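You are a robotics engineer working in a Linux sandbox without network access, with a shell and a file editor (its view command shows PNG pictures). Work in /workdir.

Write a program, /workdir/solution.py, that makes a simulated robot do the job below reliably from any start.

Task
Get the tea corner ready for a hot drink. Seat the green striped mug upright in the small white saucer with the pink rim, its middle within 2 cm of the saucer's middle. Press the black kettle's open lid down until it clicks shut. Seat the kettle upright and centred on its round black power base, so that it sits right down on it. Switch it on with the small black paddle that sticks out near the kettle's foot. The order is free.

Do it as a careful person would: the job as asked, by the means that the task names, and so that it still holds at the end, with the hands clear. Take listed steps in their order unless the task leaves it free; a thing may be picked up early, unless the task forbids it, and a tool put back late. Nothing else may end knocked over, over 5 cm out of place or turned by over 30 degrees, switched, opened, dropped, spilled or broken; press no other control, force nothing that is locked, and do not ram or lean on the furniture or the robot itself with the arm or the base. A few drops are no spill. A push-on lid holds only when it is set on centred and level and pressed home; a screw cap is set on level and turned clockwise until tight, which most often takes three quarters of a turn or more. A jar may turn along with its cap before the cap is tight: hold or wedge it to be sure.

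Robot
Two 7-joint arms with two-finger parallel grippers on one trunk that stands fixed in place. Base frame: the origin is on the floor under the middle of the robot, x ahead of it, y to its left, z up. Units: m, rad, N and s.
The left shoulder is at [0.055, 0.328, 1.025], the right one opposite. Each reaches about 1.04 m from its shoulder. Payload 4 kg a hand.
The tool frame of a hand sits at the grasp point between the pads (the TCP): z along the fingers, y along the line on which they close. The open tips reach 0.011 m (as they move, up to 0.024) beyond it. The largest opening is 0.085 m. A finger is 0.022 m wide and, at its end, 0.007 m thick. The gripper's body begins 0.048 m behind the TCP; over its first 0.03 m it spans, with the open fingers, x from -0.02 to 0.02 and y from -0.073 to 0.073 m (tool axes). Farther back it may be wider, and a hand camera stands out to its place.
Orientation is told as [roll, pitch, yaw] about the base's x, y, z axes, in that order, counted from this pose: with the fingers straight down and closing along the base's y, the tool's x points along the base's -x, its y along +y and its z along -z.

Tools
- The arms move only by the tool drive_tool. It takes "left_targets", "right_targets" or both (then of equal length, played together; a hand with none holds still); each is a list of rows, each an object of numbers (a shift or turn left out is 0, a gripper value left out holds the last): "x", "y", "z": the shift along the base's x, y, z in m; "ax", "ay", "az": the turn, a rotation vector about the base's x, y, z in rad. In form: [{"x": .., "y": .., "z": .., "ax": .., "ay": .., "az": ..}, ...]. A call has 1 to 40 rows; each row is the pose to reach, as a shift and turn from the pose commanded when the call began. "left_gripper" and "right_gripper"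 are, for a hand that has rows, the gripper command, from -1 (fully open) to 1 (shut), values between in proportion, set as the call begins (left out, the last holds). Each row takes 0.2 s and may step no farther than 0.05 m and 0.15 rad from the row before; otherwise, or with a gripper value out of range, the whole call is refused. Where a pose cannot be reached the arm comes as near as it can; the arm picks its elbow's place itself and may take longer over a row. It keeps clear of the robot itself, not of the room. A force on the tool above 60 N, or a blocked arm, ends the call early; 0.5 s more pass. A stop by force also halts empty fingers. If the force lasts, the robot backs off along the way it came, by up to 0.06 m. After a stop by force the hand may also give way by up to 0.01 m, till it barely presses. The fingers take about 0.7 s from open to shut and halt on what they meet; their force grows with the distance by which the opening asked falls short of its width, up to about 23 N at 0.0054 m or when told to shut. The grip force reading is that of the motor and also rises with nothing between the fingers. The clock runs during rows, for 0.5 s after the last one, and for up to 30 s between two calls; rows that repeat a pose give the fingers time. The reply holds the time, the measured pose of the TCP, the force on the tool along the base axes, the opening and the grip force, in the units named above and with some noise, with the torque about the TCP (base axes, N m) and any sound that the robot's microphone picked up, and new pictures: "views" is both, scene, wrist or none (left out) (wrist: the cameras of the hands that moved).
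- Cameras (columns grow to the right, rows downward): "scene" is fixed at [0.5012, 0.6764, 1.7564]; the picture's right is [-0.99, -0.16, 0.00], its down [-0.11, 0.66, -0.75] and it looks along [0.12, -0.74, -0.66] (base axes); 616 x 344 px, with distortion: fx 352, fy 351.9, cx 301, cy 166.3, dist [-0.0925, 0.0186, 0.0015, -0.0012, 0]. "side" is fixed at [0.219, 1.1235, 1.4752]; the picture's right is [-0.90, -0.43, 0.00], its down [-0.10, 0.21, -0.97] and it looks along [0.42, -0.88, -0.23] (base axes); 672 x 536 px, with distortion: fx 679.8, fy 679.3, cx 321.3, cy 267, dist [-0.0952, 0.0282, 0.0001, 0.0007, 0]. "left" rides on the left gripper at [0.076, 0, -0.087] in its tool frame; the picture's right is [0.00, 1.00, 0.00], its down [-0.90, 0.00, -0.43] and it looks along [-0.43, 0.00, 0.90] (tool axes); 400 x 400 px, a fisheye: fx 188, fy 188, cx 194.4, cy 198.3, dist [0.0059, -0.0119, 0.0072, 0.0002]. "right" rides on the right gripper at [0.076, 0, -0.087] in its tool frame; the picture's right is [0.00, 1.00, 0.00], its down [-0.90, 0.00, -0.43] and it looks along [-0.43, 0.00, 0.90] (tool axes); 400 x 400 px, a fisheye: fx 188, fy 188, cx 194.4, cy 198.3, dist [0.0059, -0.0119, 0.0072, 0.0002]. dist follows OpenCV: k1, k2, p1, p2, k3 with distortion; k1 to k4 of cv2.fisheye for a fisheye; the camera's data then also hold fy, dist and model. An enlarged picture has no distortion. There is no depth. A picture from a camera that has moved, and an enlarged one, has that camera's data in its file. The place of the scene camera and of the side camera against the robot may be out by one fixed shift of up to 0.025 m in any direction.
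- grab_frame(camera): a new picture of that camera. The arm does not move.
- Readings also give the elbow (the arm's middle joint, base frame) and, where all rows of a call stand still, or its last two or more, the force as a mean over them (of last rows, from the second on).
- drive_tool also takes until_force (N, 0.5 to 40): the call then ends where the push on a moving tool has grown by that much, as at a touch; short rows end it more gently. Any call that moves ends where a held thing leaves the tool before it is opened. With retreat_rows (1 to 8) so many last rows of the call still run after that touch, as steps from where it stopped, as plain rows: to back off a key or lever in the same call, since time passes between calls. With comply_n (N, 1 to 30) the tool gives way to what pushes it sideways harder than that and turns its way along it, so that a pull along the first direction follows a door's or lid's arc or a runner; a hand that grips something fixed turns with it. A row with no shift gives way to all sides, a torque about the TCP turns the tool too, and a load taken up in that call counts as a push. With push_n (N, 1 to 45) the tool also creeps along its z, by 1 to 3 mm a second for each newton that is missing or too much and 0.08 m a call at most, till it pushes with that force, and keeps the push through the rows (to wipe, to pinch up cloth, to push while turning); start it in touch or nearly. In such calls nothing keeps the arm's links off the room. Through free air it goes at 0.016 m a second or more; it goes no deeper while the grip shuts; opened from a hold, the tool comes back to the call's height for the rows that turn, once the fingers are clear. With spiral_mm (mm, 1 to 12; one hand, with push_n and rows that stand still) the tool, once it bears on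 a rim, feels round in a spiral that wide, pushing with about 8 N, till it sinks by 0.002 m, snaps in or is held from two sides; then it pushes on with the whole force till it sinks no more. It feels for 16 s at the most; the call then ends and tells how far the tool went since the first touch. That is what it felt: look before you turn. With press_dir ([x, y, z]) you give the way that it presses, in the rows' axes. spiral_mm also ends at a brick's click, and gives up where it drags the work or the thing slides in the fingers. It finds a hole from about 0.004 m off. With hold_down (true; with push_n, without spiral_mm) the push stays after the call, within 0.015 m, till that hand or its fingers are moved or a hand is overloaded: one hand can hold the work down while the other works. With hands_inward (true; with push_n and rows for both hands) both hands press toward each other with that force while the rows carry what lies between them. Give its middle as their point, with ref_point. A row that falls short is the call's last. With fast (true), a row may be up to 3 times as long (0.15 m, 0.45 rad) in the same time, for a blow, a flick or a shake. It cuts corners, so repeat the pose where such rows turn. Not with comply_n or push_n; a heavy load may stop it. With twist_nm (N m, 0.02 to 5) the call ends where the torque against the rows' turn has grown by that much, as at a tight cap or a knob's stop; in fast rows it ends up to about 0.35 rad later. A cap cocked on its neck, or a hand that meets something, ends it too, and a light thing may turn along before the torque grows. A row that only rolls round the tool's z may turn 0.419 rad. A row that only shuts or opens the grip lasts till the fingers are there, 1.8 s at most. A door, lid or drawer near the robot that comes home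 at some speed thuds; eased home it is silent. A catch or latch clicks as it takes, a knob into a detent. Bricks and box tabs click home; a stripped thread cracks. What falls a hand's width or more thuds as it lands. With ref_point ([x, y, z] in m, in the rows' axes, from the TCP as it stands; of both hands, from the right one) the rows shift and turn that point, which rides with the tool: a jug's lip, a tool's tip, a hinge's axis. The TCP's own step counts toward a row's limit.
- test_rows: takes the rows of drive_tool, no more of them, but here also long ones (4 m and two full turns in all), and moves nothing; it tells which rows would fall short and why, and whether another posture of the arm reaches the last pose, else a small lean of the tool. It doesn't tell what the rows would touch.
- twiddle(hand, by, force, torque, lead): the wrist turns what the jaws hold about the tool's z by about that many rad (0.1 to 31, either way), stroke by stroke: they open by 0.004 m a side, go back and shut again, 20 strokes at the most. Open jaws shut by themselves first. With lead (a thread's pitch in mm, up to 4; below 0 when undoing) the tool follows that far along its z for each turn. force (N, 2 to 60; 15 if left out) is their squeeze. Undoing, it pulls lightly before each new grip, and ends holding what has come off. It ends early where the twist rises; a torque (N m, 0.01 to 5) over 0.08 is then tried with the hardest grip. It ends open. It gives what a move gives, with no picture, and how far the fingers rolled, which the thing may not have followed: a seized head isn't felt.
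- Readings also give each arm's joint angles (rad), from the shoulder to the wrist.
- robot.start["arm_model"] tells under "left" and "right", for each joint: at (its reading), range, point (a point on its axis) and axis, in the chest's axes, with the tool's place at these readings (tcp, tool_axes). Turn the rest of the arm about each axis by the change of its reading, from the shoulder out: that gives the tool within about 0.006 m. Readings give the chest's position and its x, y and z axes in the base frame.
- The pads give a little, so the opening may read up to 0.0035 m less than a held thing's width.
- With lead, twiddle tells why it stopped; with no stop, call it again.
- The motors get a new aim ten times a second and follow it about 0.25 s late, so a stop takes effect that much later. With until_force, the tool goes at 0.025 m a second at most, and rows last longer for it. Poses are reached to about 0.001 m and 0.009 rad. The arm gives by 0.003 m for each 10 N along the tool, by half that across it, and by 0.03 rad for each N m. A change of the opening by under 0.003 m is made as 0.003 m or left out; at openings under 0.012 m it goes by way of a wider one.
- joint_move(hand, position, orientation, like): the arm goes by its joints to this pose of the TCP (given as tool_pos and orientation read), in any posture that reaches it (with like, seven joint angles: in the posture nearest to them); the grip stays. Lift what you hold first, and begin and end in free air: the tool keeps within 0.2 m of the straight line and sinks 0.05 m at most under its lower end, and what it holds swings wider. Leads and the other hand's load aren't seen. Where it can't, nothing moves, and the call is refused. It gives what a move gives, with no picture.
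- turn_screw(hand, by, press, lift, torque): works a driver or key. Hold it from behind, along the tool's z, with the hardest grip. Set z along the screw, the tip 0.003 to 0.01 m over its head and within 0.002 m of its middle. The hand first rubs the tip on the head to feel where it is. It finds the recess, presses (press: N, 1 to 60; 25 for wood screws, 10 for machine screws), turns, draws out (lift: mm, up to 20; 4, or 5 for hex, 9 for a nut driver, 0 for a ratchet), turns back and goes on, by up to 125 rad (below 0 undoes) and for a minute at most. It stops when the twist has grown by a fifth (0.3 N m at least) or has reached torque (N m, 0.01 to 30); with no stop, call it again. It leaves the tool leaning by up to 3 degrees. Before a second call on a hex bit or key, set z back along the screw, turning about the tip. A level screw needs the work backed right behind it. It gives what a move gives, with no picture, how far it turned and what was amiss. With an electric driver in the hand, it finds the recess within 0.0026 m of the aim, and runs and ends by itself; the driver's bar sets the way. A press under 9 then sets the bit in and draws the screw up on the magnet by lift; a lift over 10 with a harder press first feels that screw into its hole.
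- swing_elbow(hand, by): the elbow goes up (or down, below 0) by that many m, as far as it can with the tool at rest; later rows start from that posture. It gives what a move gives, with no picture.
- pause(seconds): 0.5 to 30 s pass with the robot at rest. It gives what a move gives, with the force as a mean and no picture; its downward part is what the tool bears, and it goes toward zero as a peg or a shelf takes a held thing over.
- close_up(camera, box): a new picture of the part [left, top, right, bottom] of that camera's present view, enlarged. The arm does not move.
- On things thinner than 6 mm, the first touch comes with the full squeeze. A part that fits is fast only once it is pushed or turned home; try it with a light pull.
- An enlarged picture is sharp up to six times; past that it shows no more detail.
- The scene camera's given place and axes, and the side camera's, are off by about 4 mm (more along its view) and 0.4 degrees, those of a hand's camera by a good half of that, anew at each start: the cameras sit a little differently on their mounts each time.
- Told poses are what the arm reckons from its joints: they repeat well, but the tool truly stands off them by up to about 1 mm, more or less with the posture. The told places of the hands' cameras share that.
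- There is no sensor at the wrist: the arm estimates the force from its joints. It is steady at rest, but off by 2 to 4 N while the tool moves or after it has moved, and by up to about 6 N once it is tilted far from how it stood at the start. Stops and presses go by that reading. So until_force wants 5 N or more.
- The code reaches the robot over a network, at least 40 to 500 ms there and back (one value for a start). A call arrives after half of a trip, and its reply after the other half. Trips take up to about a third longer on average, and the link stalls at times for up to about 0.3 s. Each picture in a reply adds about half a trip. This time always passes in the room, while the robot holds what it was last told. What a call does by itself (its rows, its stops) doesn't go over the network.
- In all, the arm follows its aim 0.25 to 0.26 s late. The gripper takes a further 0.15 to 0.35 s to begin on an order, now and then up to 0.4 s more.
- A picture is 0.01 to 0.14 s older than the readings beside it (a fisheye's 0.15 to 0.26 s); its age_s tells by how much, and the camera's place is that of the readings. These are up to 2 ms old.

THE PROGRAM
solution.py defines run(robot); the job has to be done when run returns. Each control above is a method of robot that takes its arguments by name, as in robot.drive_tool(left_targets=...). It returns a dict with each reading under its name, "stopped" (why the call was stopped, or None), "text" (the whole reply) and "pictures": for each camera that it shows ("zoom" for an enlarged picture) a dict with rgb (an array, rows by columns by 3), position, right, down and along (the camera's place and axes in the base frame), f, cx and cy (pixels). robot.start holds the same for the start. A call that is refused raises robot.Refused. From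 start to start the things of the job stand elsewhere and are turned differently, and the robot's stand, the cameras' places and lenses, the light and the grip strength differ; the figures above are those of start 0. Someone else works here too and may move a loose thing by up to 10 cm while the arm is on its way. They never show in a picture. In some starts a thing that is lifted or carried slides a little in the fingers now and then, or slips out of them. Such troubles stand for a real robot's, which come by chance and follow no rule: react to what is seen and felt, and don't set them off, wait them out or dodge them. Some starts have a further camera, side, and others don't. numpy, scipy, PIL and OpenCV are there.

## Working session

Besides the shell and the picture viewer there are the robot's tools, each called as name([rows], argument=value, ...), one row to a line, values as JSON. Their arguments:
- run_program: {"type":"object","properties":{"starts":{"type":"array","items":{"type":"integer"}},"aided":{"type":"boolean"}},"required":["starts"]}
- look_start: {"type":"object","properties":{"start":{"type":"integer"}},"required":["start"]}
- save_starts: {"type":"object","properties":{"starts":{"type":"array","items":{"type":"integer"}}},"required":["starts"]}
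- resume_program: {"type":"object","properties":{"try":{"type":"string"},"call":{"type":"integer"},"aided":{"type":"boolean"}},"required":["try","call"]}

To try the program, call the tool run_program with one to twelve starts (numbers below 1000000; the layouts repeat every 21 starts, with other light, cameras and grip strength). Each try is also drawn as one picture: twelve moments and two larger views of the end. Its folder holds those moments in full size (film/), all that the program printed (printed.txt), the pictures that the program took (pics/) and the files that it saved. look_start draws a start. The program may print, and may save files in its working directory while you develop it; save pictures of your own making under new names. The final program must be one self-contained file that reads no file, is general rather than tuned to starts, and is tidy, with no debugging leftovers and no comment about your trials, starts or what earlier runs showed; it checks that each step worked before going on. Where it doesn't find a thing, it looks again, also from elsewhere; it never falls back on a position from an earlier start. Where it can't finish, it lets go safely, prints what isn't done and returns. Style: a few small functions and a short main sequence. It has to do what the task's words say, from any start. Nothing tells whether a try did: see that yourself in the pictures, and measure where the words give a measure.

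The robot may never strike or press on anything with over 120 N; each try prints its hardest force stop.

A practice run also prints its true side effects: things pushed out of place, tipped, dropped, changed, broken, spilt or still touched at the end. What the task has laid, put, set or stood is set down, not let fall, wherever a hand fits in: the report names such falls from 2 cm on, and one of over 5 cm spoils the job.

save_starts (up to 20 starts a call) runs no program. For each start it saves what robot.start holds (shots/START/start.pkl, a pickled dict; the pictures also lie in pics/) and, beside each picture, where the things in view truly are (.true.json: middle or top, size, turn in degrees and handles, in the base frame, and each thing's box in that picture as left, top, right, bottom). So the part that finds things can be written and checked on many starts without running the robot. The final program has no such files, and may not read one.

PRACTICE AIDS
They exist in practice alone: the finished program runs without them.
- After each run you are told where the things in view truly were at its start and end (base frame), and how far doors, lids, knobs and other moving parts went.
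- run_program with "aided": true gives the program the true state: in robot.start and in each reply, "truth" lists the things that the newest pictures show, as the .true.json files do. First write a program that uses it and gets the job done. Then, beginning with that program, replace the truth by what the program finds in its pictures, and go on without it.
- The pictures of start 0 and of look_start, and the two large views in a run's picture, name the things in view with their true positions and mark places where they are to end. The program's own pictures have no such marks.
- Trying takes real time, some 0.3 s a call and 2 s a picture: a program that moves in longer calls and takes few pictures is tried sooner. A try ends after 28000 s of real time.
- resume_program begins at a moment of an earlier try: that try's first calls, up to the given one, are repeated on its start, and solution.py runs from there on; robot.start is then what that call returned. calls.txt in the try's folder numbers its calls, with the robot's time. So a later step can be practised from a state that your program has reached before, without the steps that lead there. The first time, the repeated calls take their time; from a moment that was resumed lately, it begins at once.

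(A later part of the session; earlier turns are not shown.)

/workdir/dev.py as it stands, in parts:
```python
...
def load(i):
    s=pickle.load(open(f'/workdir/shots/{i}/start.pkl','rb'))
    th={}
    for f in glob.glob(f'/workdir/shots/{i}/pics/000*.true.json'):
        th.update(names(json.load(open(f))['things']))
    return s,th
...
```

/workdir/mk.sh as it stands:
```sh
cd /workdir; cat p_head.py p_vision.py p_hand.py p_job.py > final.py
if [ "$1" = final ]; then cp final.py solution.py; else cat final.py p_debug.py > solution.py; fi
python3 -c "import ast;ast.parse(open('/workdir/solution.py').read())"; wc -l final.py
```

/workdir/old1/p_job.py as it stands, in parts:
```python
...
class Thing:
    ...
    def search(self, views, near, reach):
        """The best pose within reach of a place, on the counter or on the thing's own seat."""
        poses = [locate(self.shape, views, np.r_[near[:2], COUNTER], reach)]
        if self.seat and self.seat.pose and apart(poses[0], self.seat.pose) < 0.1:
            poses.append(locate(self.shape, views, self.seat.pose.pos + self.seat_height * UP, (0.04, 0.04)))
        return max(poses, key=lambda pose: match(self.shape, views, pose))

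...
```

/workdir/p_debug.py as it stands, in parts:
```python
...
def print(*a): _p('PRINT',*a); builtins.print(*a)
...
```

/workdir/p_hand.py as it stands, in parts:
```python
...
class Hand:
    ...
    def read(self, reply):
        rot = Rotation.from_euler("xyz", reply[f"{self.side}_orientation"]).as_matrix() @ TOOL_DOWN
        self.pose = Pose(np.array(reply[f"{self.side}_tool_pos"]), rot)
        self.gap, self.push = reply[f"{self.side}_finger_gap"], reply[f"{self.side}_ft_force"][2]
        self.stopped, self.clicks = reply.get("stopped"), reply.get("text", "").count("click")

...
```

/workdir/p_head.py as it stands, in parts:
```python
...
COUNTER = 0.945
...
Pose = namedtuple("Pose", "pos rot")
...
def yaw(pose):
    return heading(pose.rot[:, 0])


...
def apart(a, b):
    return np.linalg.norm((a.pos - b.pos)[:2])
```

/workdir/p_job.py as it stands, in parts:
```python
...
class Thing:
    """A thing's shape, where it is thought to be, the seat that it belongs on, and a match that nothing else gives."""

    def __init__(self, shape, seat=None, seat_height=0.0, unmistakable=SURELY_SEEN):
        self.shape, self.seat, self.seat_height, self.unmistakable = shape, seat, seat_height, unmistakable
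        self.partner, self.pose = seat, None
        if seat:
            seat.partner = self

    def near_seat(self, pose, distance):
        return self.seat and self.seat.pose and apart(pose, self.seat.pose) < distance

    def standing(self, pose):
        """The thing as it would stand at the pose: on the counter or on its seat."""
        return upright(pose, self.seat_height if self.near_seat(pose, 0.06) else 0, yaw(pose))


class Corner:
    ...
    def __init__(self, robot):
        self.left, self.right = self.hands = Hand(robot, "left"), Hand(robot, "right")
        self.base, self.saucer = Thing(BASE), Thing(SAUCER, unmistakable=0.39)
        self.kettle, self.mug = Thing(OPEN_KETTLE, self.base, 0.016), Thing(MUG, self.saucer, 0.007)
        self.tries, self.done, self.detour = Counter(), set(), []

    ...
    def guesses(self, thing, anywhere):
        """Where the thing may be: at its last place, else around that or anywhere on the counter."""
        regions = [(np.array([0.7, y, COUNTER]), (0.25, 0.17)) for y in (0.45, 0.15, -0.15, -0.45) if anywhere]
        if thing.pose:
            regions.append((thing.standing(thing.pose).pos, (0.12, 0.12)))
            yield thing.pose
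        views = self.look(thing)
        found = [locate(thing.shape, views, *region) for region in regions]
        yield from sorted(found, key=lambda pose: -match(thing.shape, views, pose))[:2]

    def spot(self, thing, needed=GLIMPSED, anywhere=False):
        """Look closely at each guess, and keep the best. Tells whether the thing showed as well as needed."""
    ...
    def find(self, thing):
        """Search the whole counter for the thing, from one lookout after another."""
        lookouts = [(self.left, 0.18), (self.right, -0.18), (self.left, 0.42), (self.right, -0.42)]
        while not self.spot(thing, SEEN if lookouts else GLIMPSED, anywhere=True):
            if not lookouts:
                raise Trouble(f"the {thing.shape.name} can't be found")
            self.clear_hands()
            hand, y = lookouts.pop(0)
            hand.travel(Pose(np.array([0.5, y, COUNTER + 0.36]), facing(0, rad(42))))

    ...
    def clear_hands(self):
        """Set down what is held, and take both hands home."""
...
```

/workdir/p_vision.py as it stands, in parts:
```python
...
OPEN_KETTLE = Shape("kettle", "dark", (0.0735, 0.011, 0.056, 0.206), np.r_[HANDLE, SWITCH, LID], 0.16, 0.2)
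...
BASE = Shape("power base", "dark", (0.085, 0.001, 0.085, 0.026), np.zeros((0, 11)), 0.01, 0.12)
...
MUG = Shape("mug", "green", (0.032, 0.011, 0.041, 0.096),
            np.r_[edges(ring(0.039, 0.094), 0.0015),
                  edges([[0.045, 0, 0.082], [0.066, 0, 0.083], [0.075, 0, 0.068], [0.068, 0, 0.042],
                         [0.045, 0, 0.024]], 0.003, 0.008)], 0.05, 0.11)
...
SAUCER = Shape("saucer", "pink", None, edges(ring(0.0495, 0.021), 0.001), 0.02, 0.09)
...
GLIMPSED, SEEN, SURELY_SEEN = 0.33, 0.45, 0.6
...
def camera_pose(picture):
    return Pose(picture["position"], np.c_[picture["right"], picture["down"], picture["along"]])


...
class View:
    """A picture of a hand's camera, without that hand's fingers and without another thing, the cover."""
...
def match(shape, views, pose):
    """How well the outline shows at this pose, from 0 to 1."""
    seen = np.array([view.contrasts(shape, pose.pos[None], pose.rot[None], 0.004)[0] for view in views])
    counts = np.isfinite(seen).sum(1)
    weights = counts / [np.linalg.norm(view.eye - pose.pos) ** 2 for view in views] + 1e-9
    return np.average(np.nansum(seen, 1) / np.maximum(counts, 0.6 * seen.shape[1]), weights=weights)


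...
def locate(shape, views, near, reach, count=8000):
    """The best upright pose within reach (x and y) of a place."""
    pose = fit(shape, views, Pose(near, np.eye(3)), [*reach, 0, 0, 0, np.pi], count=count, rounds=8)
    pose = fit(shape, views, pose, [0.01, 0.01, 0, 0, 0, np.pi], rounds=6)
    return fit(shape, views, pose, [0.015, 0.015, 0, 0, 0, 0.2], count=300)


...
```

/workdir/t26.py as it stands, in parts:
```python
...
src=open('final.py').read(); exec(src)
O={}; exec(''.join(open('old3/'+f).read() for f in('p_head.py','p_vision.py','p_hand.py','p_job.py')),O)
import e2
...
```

View /workdir/v/a.png

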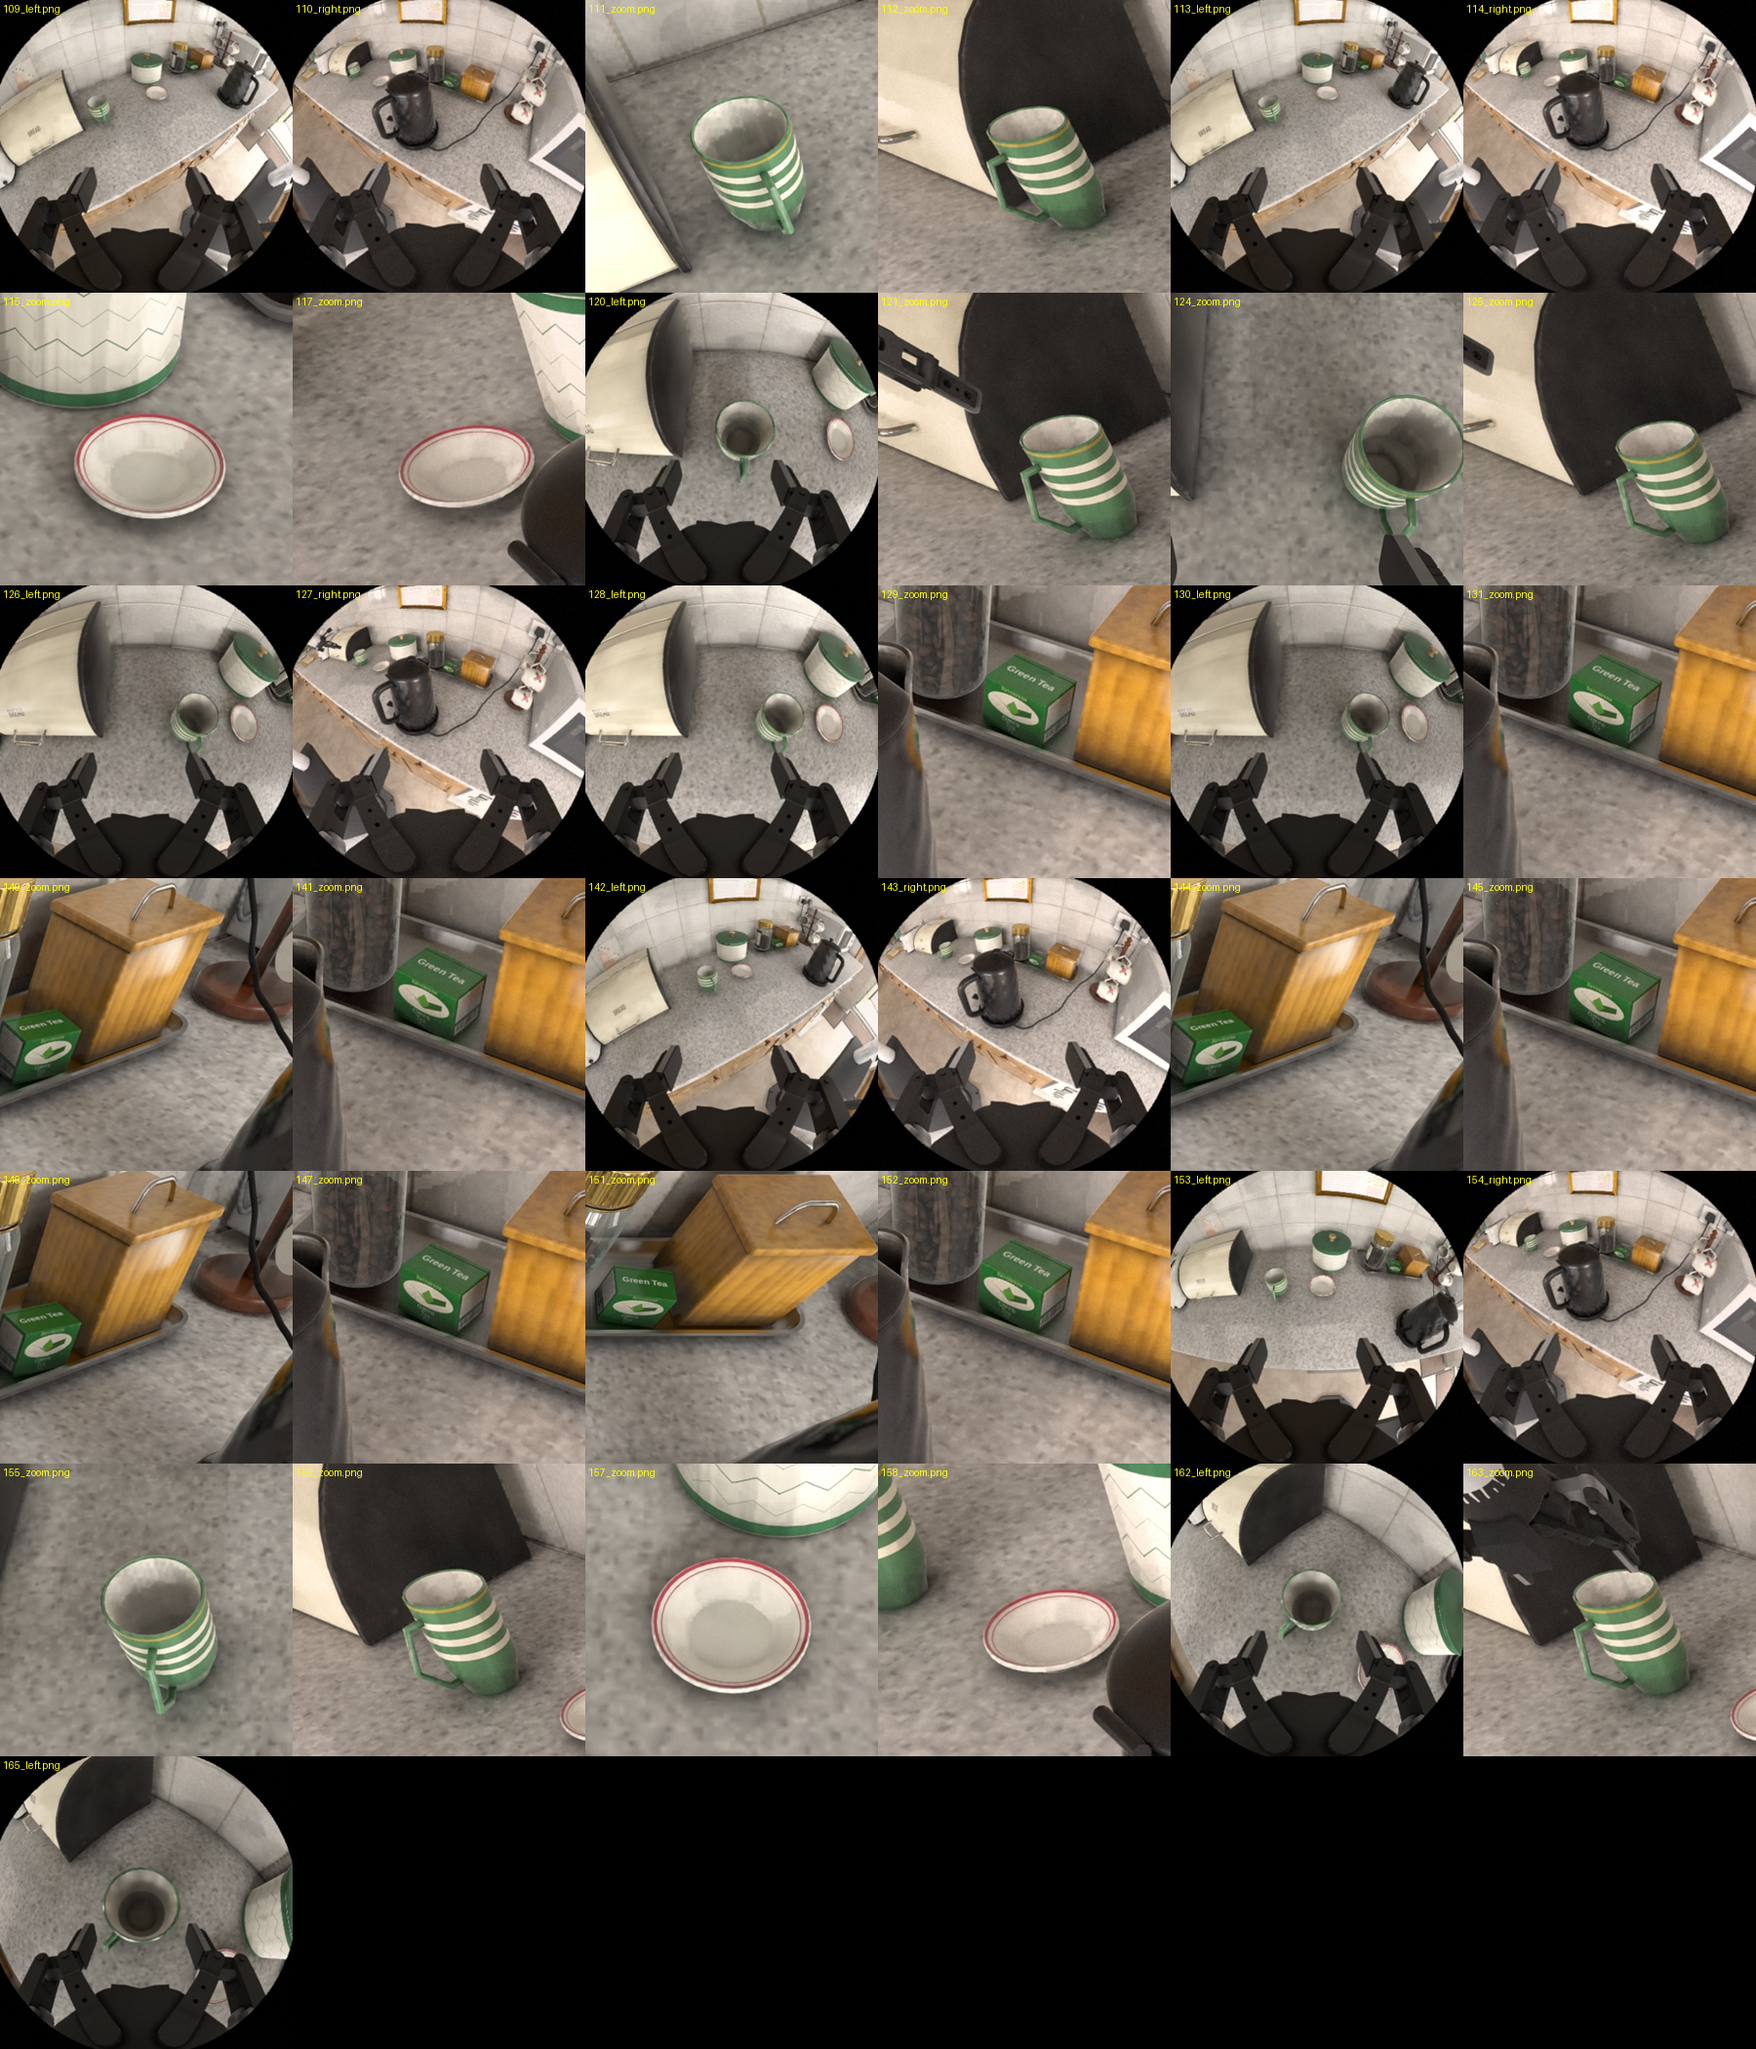

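```bash
cd /workdir && cat runs/026_start113/pics/126_left.json; echo; cat runs/026_start113/pics/129_zoom.json; echo; cat dev.py | head -40; ls shots | tr '\n' ' '
```

```text
{"position": [0.7218, 0.4196, 1.2423], "right": [-0.0069, -1.0, 0.0043], "down": [-0.9681, 0.0057, -0.2507], "along": [0.2506, -0.0059, -0.9681], "f": 188.0, "cx": 194.4, "cy": 198.3, "fy": 188.0, "dist": [0.0059, -0.0119, 0.0072, 0.0002], "model": "fisheye", "age_s": 0.18}
{"position": [0.3954, -0.4632, 1.377], "right": [0.5035, -0.864, -0.0005], "down": [-0.7499, -0.4368, -0.4969], "along": [0.4291, 0.2505, -0.8679], "f": 925.4, "cx": 84.1, "cy": 611.9, "age_s": 0.184}
import pickle, json, glob, numpy as np, cv2
def load(i):
    s=pickle.load(open(f'/workdir/shots/{i}/start.pkl','rb'))
    th={}
    for f in glob.glob(f'/workdir/shots/{i}/pics/000*.true.json'):
        th.update(names(json.load(open(f))['things']))
    return s,th
def names(things):
    return {t['name']+('_top' if 'top' in t else ''):t for t in things}
def proj(p,X):
    d=np.asarray(X,float)-p['position']
    x,y,z=d@p['right'],d@p['down'],d@p['along']
    m=p.get('model')
    if m=='fisheye':
        r=np.hypot(x,y)+1e-12; t=np.arctan2(r,z); k=p['dist']
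        s=t*(1+k[0]*t**2+k[1]*t**4+k[2]*t**6+k[3]*t**8)/r
        a,b=x*s,y*s
    else:
        a,b=x/z,y/z
        if m=='radial':
            k=p['dist']; r2=a*a+b*b; s=1+k[0]*r2+k[1]*r2**2+k[4]*r2**3
            a,b=a*s+2*k[2]*a*b+k[3]*(r2+2*a*a), b*s+k[2]*(r2+2*b*b)+2*k[3]*a*b
    return np.stack([p['cx']+p['f']*a,p['cy']+p.get('fy',p['f'])*b],-1)
def ray(p,uv):
    uv=np.atleast_2d(np.asarray(uv,float))
    K=np.array([[p['f'],0,p['cx']],[0,p.get('fy',p['f']),p['cy']],[0,0,1]])
    m=p.get('model')
    if m=='fisheye': n=cv2.fisheye.undistortPoints(uv[None],K,np.array(p['dist']))[0]
    elif m=='radial': n=cv2.undistortPoints(uv[None],K,np.array(p['dist']))[:,0]
    else: n=(uv-K[:2,2])/p['f']
    d=n[:,:1]*p['right']+n[:,1:]*p['down']+p['along']
    return d/np.linalg.norm(d,axis=1,keepdims=True)
def hit(p,uv,n,c):
    d=ray(p,uv); n=np.asarray(n,float)
    t=(c-p['position']@n)/(d@n)
    return p['position']+t[:,None]*d
def circ(c,r,z,n=64):
    a=np.linspace(0,2*np.pi,n)
    return np.c_[c[0]+r*np.cos(a),c[1]+r*np.sin(a),np.full(n,z)]
def draw(im,p,X,col=(0,255,255),s=1):
0 1 10 11 12 13 14 15 16 17 18 19 2 20 21 22 23 24 25 26 27 28 29 3 30 31 32 33 34 35 36 37 38 39 4 40 5 6 7 8 9 
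```

```bash
cd /workdir && cat > u1.py <<'EOF'
from e2 import *
import json
from PIL import Image
def pic(run,n):
    f=glob.glob(f'/workdir/runs/{run}/pics/{n:03d}_*.png'); assert len(f)==1,f
    p={k:(np.array(v) if k in('position','right','down','along') else v) for k,v in json.load(open(f[0][:-3]+'json')).items()}
    p['rgb']=np.array(Image.open(f[0]).convert('RGB')); return p
def view(run,n,gap=.085,cover=None):
    p=pic(run,n); eye,ax=camera_pose(p)
    M=np.c_[[0,1,0],[-.903,0,-.43],[-.43,0,.903]]; rot=ax@M.T
    return View(p,types.SimpleNamespace(pose=Pose(eye-rot@[.076,0,-.087],rot),gap=gap,lens_offset=np.zeros(3)),cover)
def show(shape,vs,p): return '%s yaw %.0f M %.2f %s'%(p.pos.round(3),np.degrees(yaw(p)),match(shape,vs,p),np.round([match(shape,[v],p) for v in vs],2))
if __name__=='__main__':
    r='026_start113'
    for a,b in((126,127),(142,143),(153,154)):
        vs=[view(r,a),view(r,b)]; print(a)
        for reg in [(np.array([0.7, y, COUNTER]), (0.25, 0.17)) for y in (0.45, 0.15, -0.15, -0.45)]+[(np.array([.817,.419,COUNTER]),(.12,.12))]:
            print('  ',show(MUG,vs,locate(MUG,vs,*reg)))
    for a,b in((124,125),(128,129),(140,141),(151,152)):
        vs=[view(r,a),view(r,b)]
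        for near in ([.817,.419],[.82,.32],[.95,-.25]):
            print(a,near,show(MUG,vs,locate(MUG,vs,np.r_[near,COUNTER],(.06,.06),count=4000)))
EOF
python3 u1.py
```

```text
126
   [0.806 0.322 0.945] yaw -113 M 0.46 [0.49 0.24]
   [0.806 0.322 0.945] yaw -114 M 0.47 [0.49 0.24]
   [ 0.867 -0.273  0.945] yaw 58 M 0.49 [0.   0.49]
   [ 0.866 -0.273  0.945] yaw 58 M 0.49 [0.   0.49]
   [0.806 0.322 0.945] yaw -114 M 0.47 [0.49 0.24]
142
   [0.807 0.323 0.945] yaw 179 M 0.36 [0.4  0.26]
   [0.807 0.323 0.945] yaw 179 M 0.36 [0.41 0.26]
   [ 0.866 -0.273  0.945] yaw 59 M 0.36 [0.09 0.49]
   [ 0.866 -0.273  0.945] yaw 58 M 0.36 [0.08 0.49]
   [0.807 0.323 0.945] yaw 179 M 0.36 [0.4  0.26]
153
   [0.807 0.322 0.945] yaw -178 M 0.41 [0.46 0.27]
   [0.807 0.322 0.945] yaw -178 M 0.41 [0.46 0.27]
   [ 0.958 -0.245  0.945] yaw 162 M 0.34 [0.29 0.37]
   [ 0.867 -0.273  0.945] yaw 59 M 0.32 [0.09 0.5 ]
   [0.807 0.322 0.945] yaw -178 M 0.41 [0.46 0.27]
124 [0.817, 0.419] [0.814 0.356 0.945] yaw -122 M 0.21 [0.22 0.14]
124 [0.82, 0.32] [0.805 0.321 0.945] yaw -115 M 0.68 [0.73 0.26]
124 [0.95, -0.25] [ 0.929 -0.295  0.945] yaw 84 M 0.00 [0. 0.]
128 [0.817, 0.419] [0.745 0.366 0.945] yaw -65 M 0.25 [0.25 0.  ]
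128 [0.82, 0.32] [0.806 0.322 0.945] yaw -114 M 0.47 [0.47 0.  ]
128 [0.95, -0.25] [ 0.947 -0.259  0.945] yaw 153 M 0.36 [0.   0.36]
140 [0.817, 0.419] [0.785 0.459 0.945] yaw 70 M 0.00 [0. 0.]
140 [0.82, 0.32] [0.784 0.277 0.945] yaw 151 M 0.00 [0. 0.]
140 [0.95, -0.25] [ 0.947 -0.259  0.945] yaw 152 M 0.28 [0.12 0.35]
151 [0.817, 0.419] [0.855 0.39  0.945] yaw 158 M 0.00 [0. 0.]
151 [0.82, 0.32] [0.833 0.329 0.945] yaw -8 M 0.00 [0. 0.]
151 [0.95, -0.25] [ 0.943 -0.234  0.945] yaw -180 M 0.31 [0.32 0.3 ]
```

```bash
cd /workdir && cat > u2.py <<'EOF'
import re,glob,numpy as np,collections
S=collections.defaultdict(list)
for f in sorted(glob.glob('runs/01[789]*/log.txt')+glob.glob('runs/02*/log.txt')):
    for l in open(f):
        m=re.search(r'V (\S*) (near|wide) #\d+ (kettle|power base|mug|saucer) .* M(-?[\d.]+) .*ERR \[([^\]]*)\]',l)
        if m:
            e=np.hypot(*list(map(float,m[5].split()))[:2])
            S[m[3],m[1].split('/')[-1] if 'find' in m[1] else 'other',m[2],e<25].append(float(m[4]))
for k in sorted(S):
    a=np.array(S[k]); print(k,len(a),'min %.2f p5 %.2f p25 %.2f med %.2f p95 %.2f max %.2f'%(a.min(),*np.percentile(a,[5,25,50,95]),a.max()))
EOF
python3 u2.py; python3 - <<'EOF'
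from u1 import *
r='026_start113'
for a,b,near in((120,121,[.817,.419]),(128,129,[.867,-.273]),(130,131,[.867,-.273]),(140,141,[.867,-.273]),(111,112,[.817,.419])):
    vs=[view(r,a),view(r,b)]
    print(a,near,show(MUG,vs,locate(MUG,vs,np.r_[near,COUNTER],(.03,.03),count=2000)),vs[0].eye)
EOF
```

```text
('kettle', 'find', 'near', np.False_) 6 min 0.20 p5 0.21 p25 0.23 med 0.24 p95 0.32 max 0.32
('kettle', 'find', 'near', np.True_) 112 min 0.43 p5 0.50 p25 0.57 med 0.63 p95 0.85 max 0.89
('kettle', 'find', 'wide', np.False_) 92 min 0.14 p5 0.18 p25 0.20 med 0.21 p95 0.29 max 0.31
('kettle', 'find', 'wide', np.True_) 62 min 0.34 p5 0.50 p25 0.56 med 0.61 p95 0.67 max 0.67
('kettle', 'other', 'near', np.True_) 278 min 0.41 p5 0.48 p25 0.52 med 0.58 p95 0.80 max 0.86
('kettle', 'other', 'wide', np.True_) 90 min 0.43 p5 0.47 p25 0.50 med 0.53 p95 0.59 max 0.59
('mug', 'find', 'near', np.False_) 2 min 0.24 p5 0.25 p25 0.27 med 0.29 p95 0.34 max 0.35
('mug', 'find', 'near', np.True_) 64 min 0.60 p5 0.63 p25 0.66 med 0.73 p95 0.84 max 0.86
('mug', 'find', 'wide', np.False_) 77 min 0.13 p5 0.16 p25 0.18 med 0.20 p95 0.37 max 0.40
('mug', 'find', 'wide', np.True_) 36 min 0.35 p5 0.36 p25 0.39 med 0.41 p95 0.48 max 0.54
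('mug', 'other', 'near', np.False_) 8 min 0.14 p5 0.17 p25 0.22 med 0.28 p95 0.79 max 0.80
('mug', 'other', 'near', np.True_) 63 min 0.49 p5 0.69 p25 0.78 med 0.80 p95 0.87 max 0.90
('mug', 'other', 'wide', np.True_) 5 min 0.48 p5 0.48 p25 0.49 med 0.59 p95 0.69 max 0.70
('power base', 'find', 'near', np.True_) 31 min 0.77 p5 0.77 p25 0.81 med 0.83 p95 0.93 max 0.93
('power base', 'find', 'wide', np.False_) 74 min 0.10 p5 0.13 p25 0.17 med 0.20 p95 0.28 max 0.31
('power base', 'find', 'wide', np.True_) 50 min 0.69 p5 0.75 p25 0.78 med 0.82 p95 0.88 max 0.90
('power base', 'other', 'near', np.False_) 16 min 0.14 p5 0.14 p25 0.18 med 0.21 p95 0.40 max 0.42
('power base', 'other', 'near', np.True_) 175 min 0.40 p5 0.48 p25 0.55 med 0.69 p95 0.86 max 0.90
('power base', 'other', 'wide', np.False_) 16 min 0.19 p5 0.19 p25 0.21 med 0.22 p95 0.41 max 0.43
('power base', 'other', 'wide', np.True_) 23 min 0.39 p5 0.41 p25 0.46 med 0.48 p95 0.55 max 0.55
('saucer', 'find', 'near', np.False_) 4 min 0.24 p5 0.25 p25 0.28 med 0.30 p95 0.33 max 0.33
('saucer', 'find', 'near', np.True_) 28 min 0.62 p5 0.62 p25 0.70 med 0.72 p95 0.94 max 0.95
('saucer', 'find', 'wide', np.False_) 87 min 0.08 p5 0.11 p25 0.13 med 0.17 p95 0.32 max 0.36
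('saucer', 'find', 'wide', np.True_) 29 min 0.27 p5 0.29 p25 0.31 med 0.35 p95 0.53 max 0.58
('saucer', 'other', 'near', np.False_) 22 min 0.08 p5 0.08 p25 0.10 med 0.12 p95 0.21 max 0.29
('saucer', 'other', 'near', np.True_) 90 min 0.40 p5 0.50 p25 0.54 med 0.86 p95 0.99 max 1.00
('saucer', 'other', 'wide', np.False_) 22 min 0.08 p5 0.09 p25 0.12 med 0.14 p95 0.17 max 0.18
('saucer', 'other', 'wide', np.True_) 7 min 0.29 p5 0.31 p25 0.35 med 0.39 p95 0.46 max 0.46
120 [0.817, 0.419] [0.812 0.395 0.945] yaw 178 M 0.72 [0.77 0.14] [0.7542 0.4191 1.2044]
128 [0.867, -0.273] [ 0.868 -0.275  0.945] yaw 59 M 0.48 [0.   0.48] [0.7218 0.4196 1.2423]
130 [0.867, -0.273] [ 0.868 -0.275  0.945] yaw 58 M 0.50 [0.  0.5] [0.7218 0.4196 1.2423]
140 [0.867, -0.273] [ 0.869 -0.275  0.945] yaw 59 M 0.35 [0.05 0.49] [0.397  0.4639 1.3767]
111 [0.817, 0.419] [0.815 0.42  0.945] yaw 177 M 0.66 [0.78 0.28] [0.3964 0.4637 1.3762]
```

```bash
cd /workdir && cat > ed.py <<'EOF'
def rep(a,b,files=('p_head.py','p_vision.py','p_hand.py','p_job.py')):
    fs=[f for f in files if a in open(f).read()]; assert len(fs)==1,(a,fs)
    s=open(fs[0]).read(); assert s.count(a)==1,(a,s.count(a)); open(fs[0],'w').write(s.replace(a,b))
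EOF
python3 - <<'EOF'
from ed import rep
rep('''    """A thing's shape, where it is thought to be, the seat that it belongs on, and a match that nothing else gives."""

    def __init__(self, shape, seat=None, seat_height=0.0, unmistakable=SURELY_SEEN):
        self.shape, self.seat, self.seat_height, self.unmistakable = shape, seat, seat_height, unmistakable
''','''    """A thing's shape, a match that nothing else gives, the seat that it belongs on, and where it is thought to be."""

    def __init__(self, shape, unmistakable, seat=None, seat_height=0.0):
        self.shape, self.unmistakable, self.seat, self.seat_height = shape, unmistakable, seat, seat_height
''')
rep('''        self.base, self.saucer = Thing(BASE), Thing(SAUCER, unmistakable=0.39)
        self.kettle, self.mug = Thing(OPEN_KETTLE, self.base, 0.016), Thing(MUG, self.saucer, 0.007)
''','''        self.base, self.saucer = Thing(BASE, 0.55), Thing(SAUCER, 0.39)
        self.kettle, self.mug = Thing(OPEN_KETTLE, 0.39, self.base, 0.016), Thing(MUG, 0.55, self.saucer, 0.007)
''')
rep('''        found = [locate(thing.shape, views, *region) for region in regions]
        yield from sorted(found, key=lambda pose: -match(thing.shape, views, pose))[:2]
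''','''        found = [locate(thing.shape, views, *region) for region in regions]
        found.sort(key=lambda pose: -match(thing.shape, views, pose))
        yield from [pose for rank, pose in enumerate(found) if all(apart(pose, p) > 0.03 for p in found[:rank])][:3]
''')
rep('''        """Search the whole counter for the thing, from one lookout after another."""
        lookouts = [(self.left, 0.18), (self.right, -0.18), (self.left, 0.42), (self.right, -0.42)]
        while not self.spot(thing, SEEN if lookouts else GLIMPSED, anywhere=True):
            if not lookouts:
''','''        """Look for the thing around its last place, else all over the counter, from one lookout after another."""
        if thing.pose and self.spot(thing, SEEN):
            return
        self.clear_hands()
        lookouts = [(self.left, 0.18), (self.right, -0.18), (self.left, 0.42), (self.right, -0.42)]
        while not self.spot(thing, thing.unmistakable, anywhere=True):
            if not lookouts:
''')
EOF
sed -n '/^class Thing/,/^def easiest_way/p' p_hand.py
```

```text
(no output)
```

```bash
cd /workdir && sed -n '/^class Thing/,/^def easiest_way/p' p_job.py; grep -h "find near.* kettle .*M0.4[0-5]" runs/01[789]*/log.txt runs/02*/log.txt | head; grep -H "V find near.* kettle" runs/020*/log.txt | grep "M0.[34]" | head
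```

```text
class Thing:
    """A thing's shape, a match that nothing else gives, the seat that it belongs on, and where it is thought to be."""

    def __init__(self, shape, unmistakable, seat=None, seat_height=0.0):
        self.shape, self.unmistakable, self.seat, self.seat_height = shape, unmistakable, seat, seat_height
        self.partner, self.pose = seat, None
        if seat:
            seat.partner = self

    def near_seat(self, pose, distance):
        return self.seat and self.seat.pose and apart(pose, self.seat.pose) < distance

    def standing(self, pose):
        """The thing as it would stand at the pose: on the counter or on its seat."""
        return upright(pose, self.seat_height if self.near_seat(pose, 0.06) else 0, yaw(pose))


class Corner:
    """The two hands, the four things, and how the steps have gone."""

    def __init__(self, robot):
        self.left, self.right = self.hands = Hand(robot, "left"), Hand(robot, "right")
        self.base, self.saucer = Thing(BASE, 0.55), Thing(SAUCER, 0.39)
        self.kettle, self.mug = Thing(OPEN_KETTLE, 0.39, self.base, 0.016), Thing(MUG, 0.55, self.saucer, 0.007)
        self.tries, self.done, self.detour = Counter(), set(), []

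    def look(self, thing, pose=None):
        """Both hands' views, enlarged around the pose if there is one, and without the thing's partner."""
        partner = thing.partner
        cover = (partner.shape, partner.pose) if partner.pose and partner.shape.cone else None
        return [hand.look(thing.shape, pose, cover) for hand in self.hands]

    def guesses(self, thing, anywhere):
        """Where the thing may be: at its last place, else around that or anywhere on the counter."""
        regions = [(np.array([0.7, y, COUNTER]), (0.25, 0.17)) for y in (0.45, 0.15, -0.15, -0.45) if anywhere]
        if thing.pose:
            regions.append((thing.standing(thing.pose).pos, (0.12, 0.12)))
            yield thing.pose
        views = self.look(thing)
        found = [locate(thing.shape, views, *region) for region in regions]
        found.sort(key=lambda pose: -match(thing.shape, views, pose))
        yield from [pose for rank, pose in enumerate(found) if all(apart(pose, p) > 0.03 for p in found[:rank])][:3]

    def spot(self, thing, needed=GLIMPSED, anywhere=False):
        """Look closely at each guess, and keep the best. Tells whether the thing showed as well as needed."""
        best = needed
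        for guess in self.guesses(thing, anywhere):
            views = self.look(thing, guess)
            pose = locate(thing.shape, views, thing.standing(guess).pos, (0.03, 0.03), count=2000)
            if thing.near_seat(pose, 0.17):
                pose = tipped(thing.shape, views, pose)
            quality = match(thing.shape, views, pose)
            if quality > best:
                thing.pose, best = pose, quality
            if quality > SURELY_SEEN:
                break
        return best > needed

    def find(self, thing):
        """Look for the thing around its last place, else all over the counter, from one lookout after another."""
        if thing.pose and self.spot(thing, SEEN):
            return
        self.clear_hands()
        lookouts = [(self.left, 0.18), (self.right, -0.18), (self.left, 0.42), (self.right, -0.42)]
        while not self.spot(thing, thing.unmistakable, anywhere=True):
            if not lookouts:
                raise Trouble(f"the {thing.shape.name} can't be found")
            self.clear_hands()
            hand, y = lookouts.pop(0)
            hand.travel(Pose(np.array([0.5, y, COUNTER + 0.36]), facing(0, rad(42))))

    def has_moved(self, seat):
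        """Whether a seat that should be covered surely shows elsewhere. If not, it keeps its place."""
        before = seat.pose
        self.spot(seat, seat.unmistakable)
        if apart(before, seat.pose) < 0.025:
            seat.pose = before
        return seat.pose is not before

    def find_with_seat(self, thing):
        self.find(thing)
        if not thing.near_seat(thing.pose, 0.1) or self.has_moved(thing.seat):
            self.find(thing.seat)

    def check_seated(self, thing, play, slant):
        """Look whether the thing stands upright in the middle of its seat."""
        self.find_with_seat(thing)
        if apart(thing.pose, thing.seat.pose) / play + lean(thing.pose) / slant > 1:
            raise Trouble(f"the {thing.shape.name} does not stand in the middle of the {thing.seat.shape.name}")

    def still_at(self, thing, pose):
        return self.spot(thing) and apart(pose, thing.pose) < 0.02 and abs(wrap(yaw(pose) - yaw(thing.pose))) < rad(15)

    def approach(self, thing, plan, gap, bend=1):
        """Bring a hand close to its pose of work at the thing, planning anew whenever that stands otherwise."""
        for _ in range(4):
            planned = thing.standing(thing.pose)
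            hand, work = plan(planned)
            (self.left if hand is self.right else self.right).go_home()
            hand.travel(backed(riding(work, planned, thing.pose), 0.1), bend, gap)
            if self.still_at(thing, planned):
                hand.reach(backed(riding(work, planned, thing.pose), 0.06), step=0.01, until_force=10)
                if self.still_at(thing, planned):
                    return hand, riding(work, planned, thing.pose)
            hand.move(backed(hand.pose, 0.05))
            self.find(thing)
        raise Trouble(f"the {thing.shape.name} does not stay in its place")

    def clear_hands(self):
        """Set down what is held, and take both hands home."""
        for hand in self.hands:
            if hand.holding:
                if hand.gap > 0.012:
                    hand.move(raised(hand.pose, -0.06), step=0.003, until_force=7)
                hand.let_go()
            elif hand.pose.pos[2] < COUNTER + 0.17:
                hand.move(backed(hand.pose, 0.1), step=0.02)
        for hand in self.hands:
            hand.go_home()


def easiest_way(hands, point, azimuth, leeway, tilt):
192   V find near #93 kettle [ 0.79  -0.261  0.961] yaw -128 lean 0.0 M0.43 0.37z 0.46z ERR [ 9. 11. -4.] [ 3. -3.  1.]
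192   V find near #97 kettle [ 0.79  -0.261  0.961] yaw -128 lean 0.0 M0.44 0.38z 0.47z ERR [ 9. 11. -4.] [ 3. -3.  1.]grep: runs/020*/log.txt: No such file or directory
```

```bash
cd /workdir && python3 - <<'EOF'
from ed import rep
rep('''        while not self.spot(thing, thing.unmistakable, anywhere=True):
''','''        while not self.spot(thing, max(thing.unmistakable, SEEN if lookouts else 0), anywhere=True):
''')
EOF
sh mk.sh final && awk 'length>120' solution.py; mkdir -p old7 && cp p_*.py old7/
```

```text
797 final.py
```

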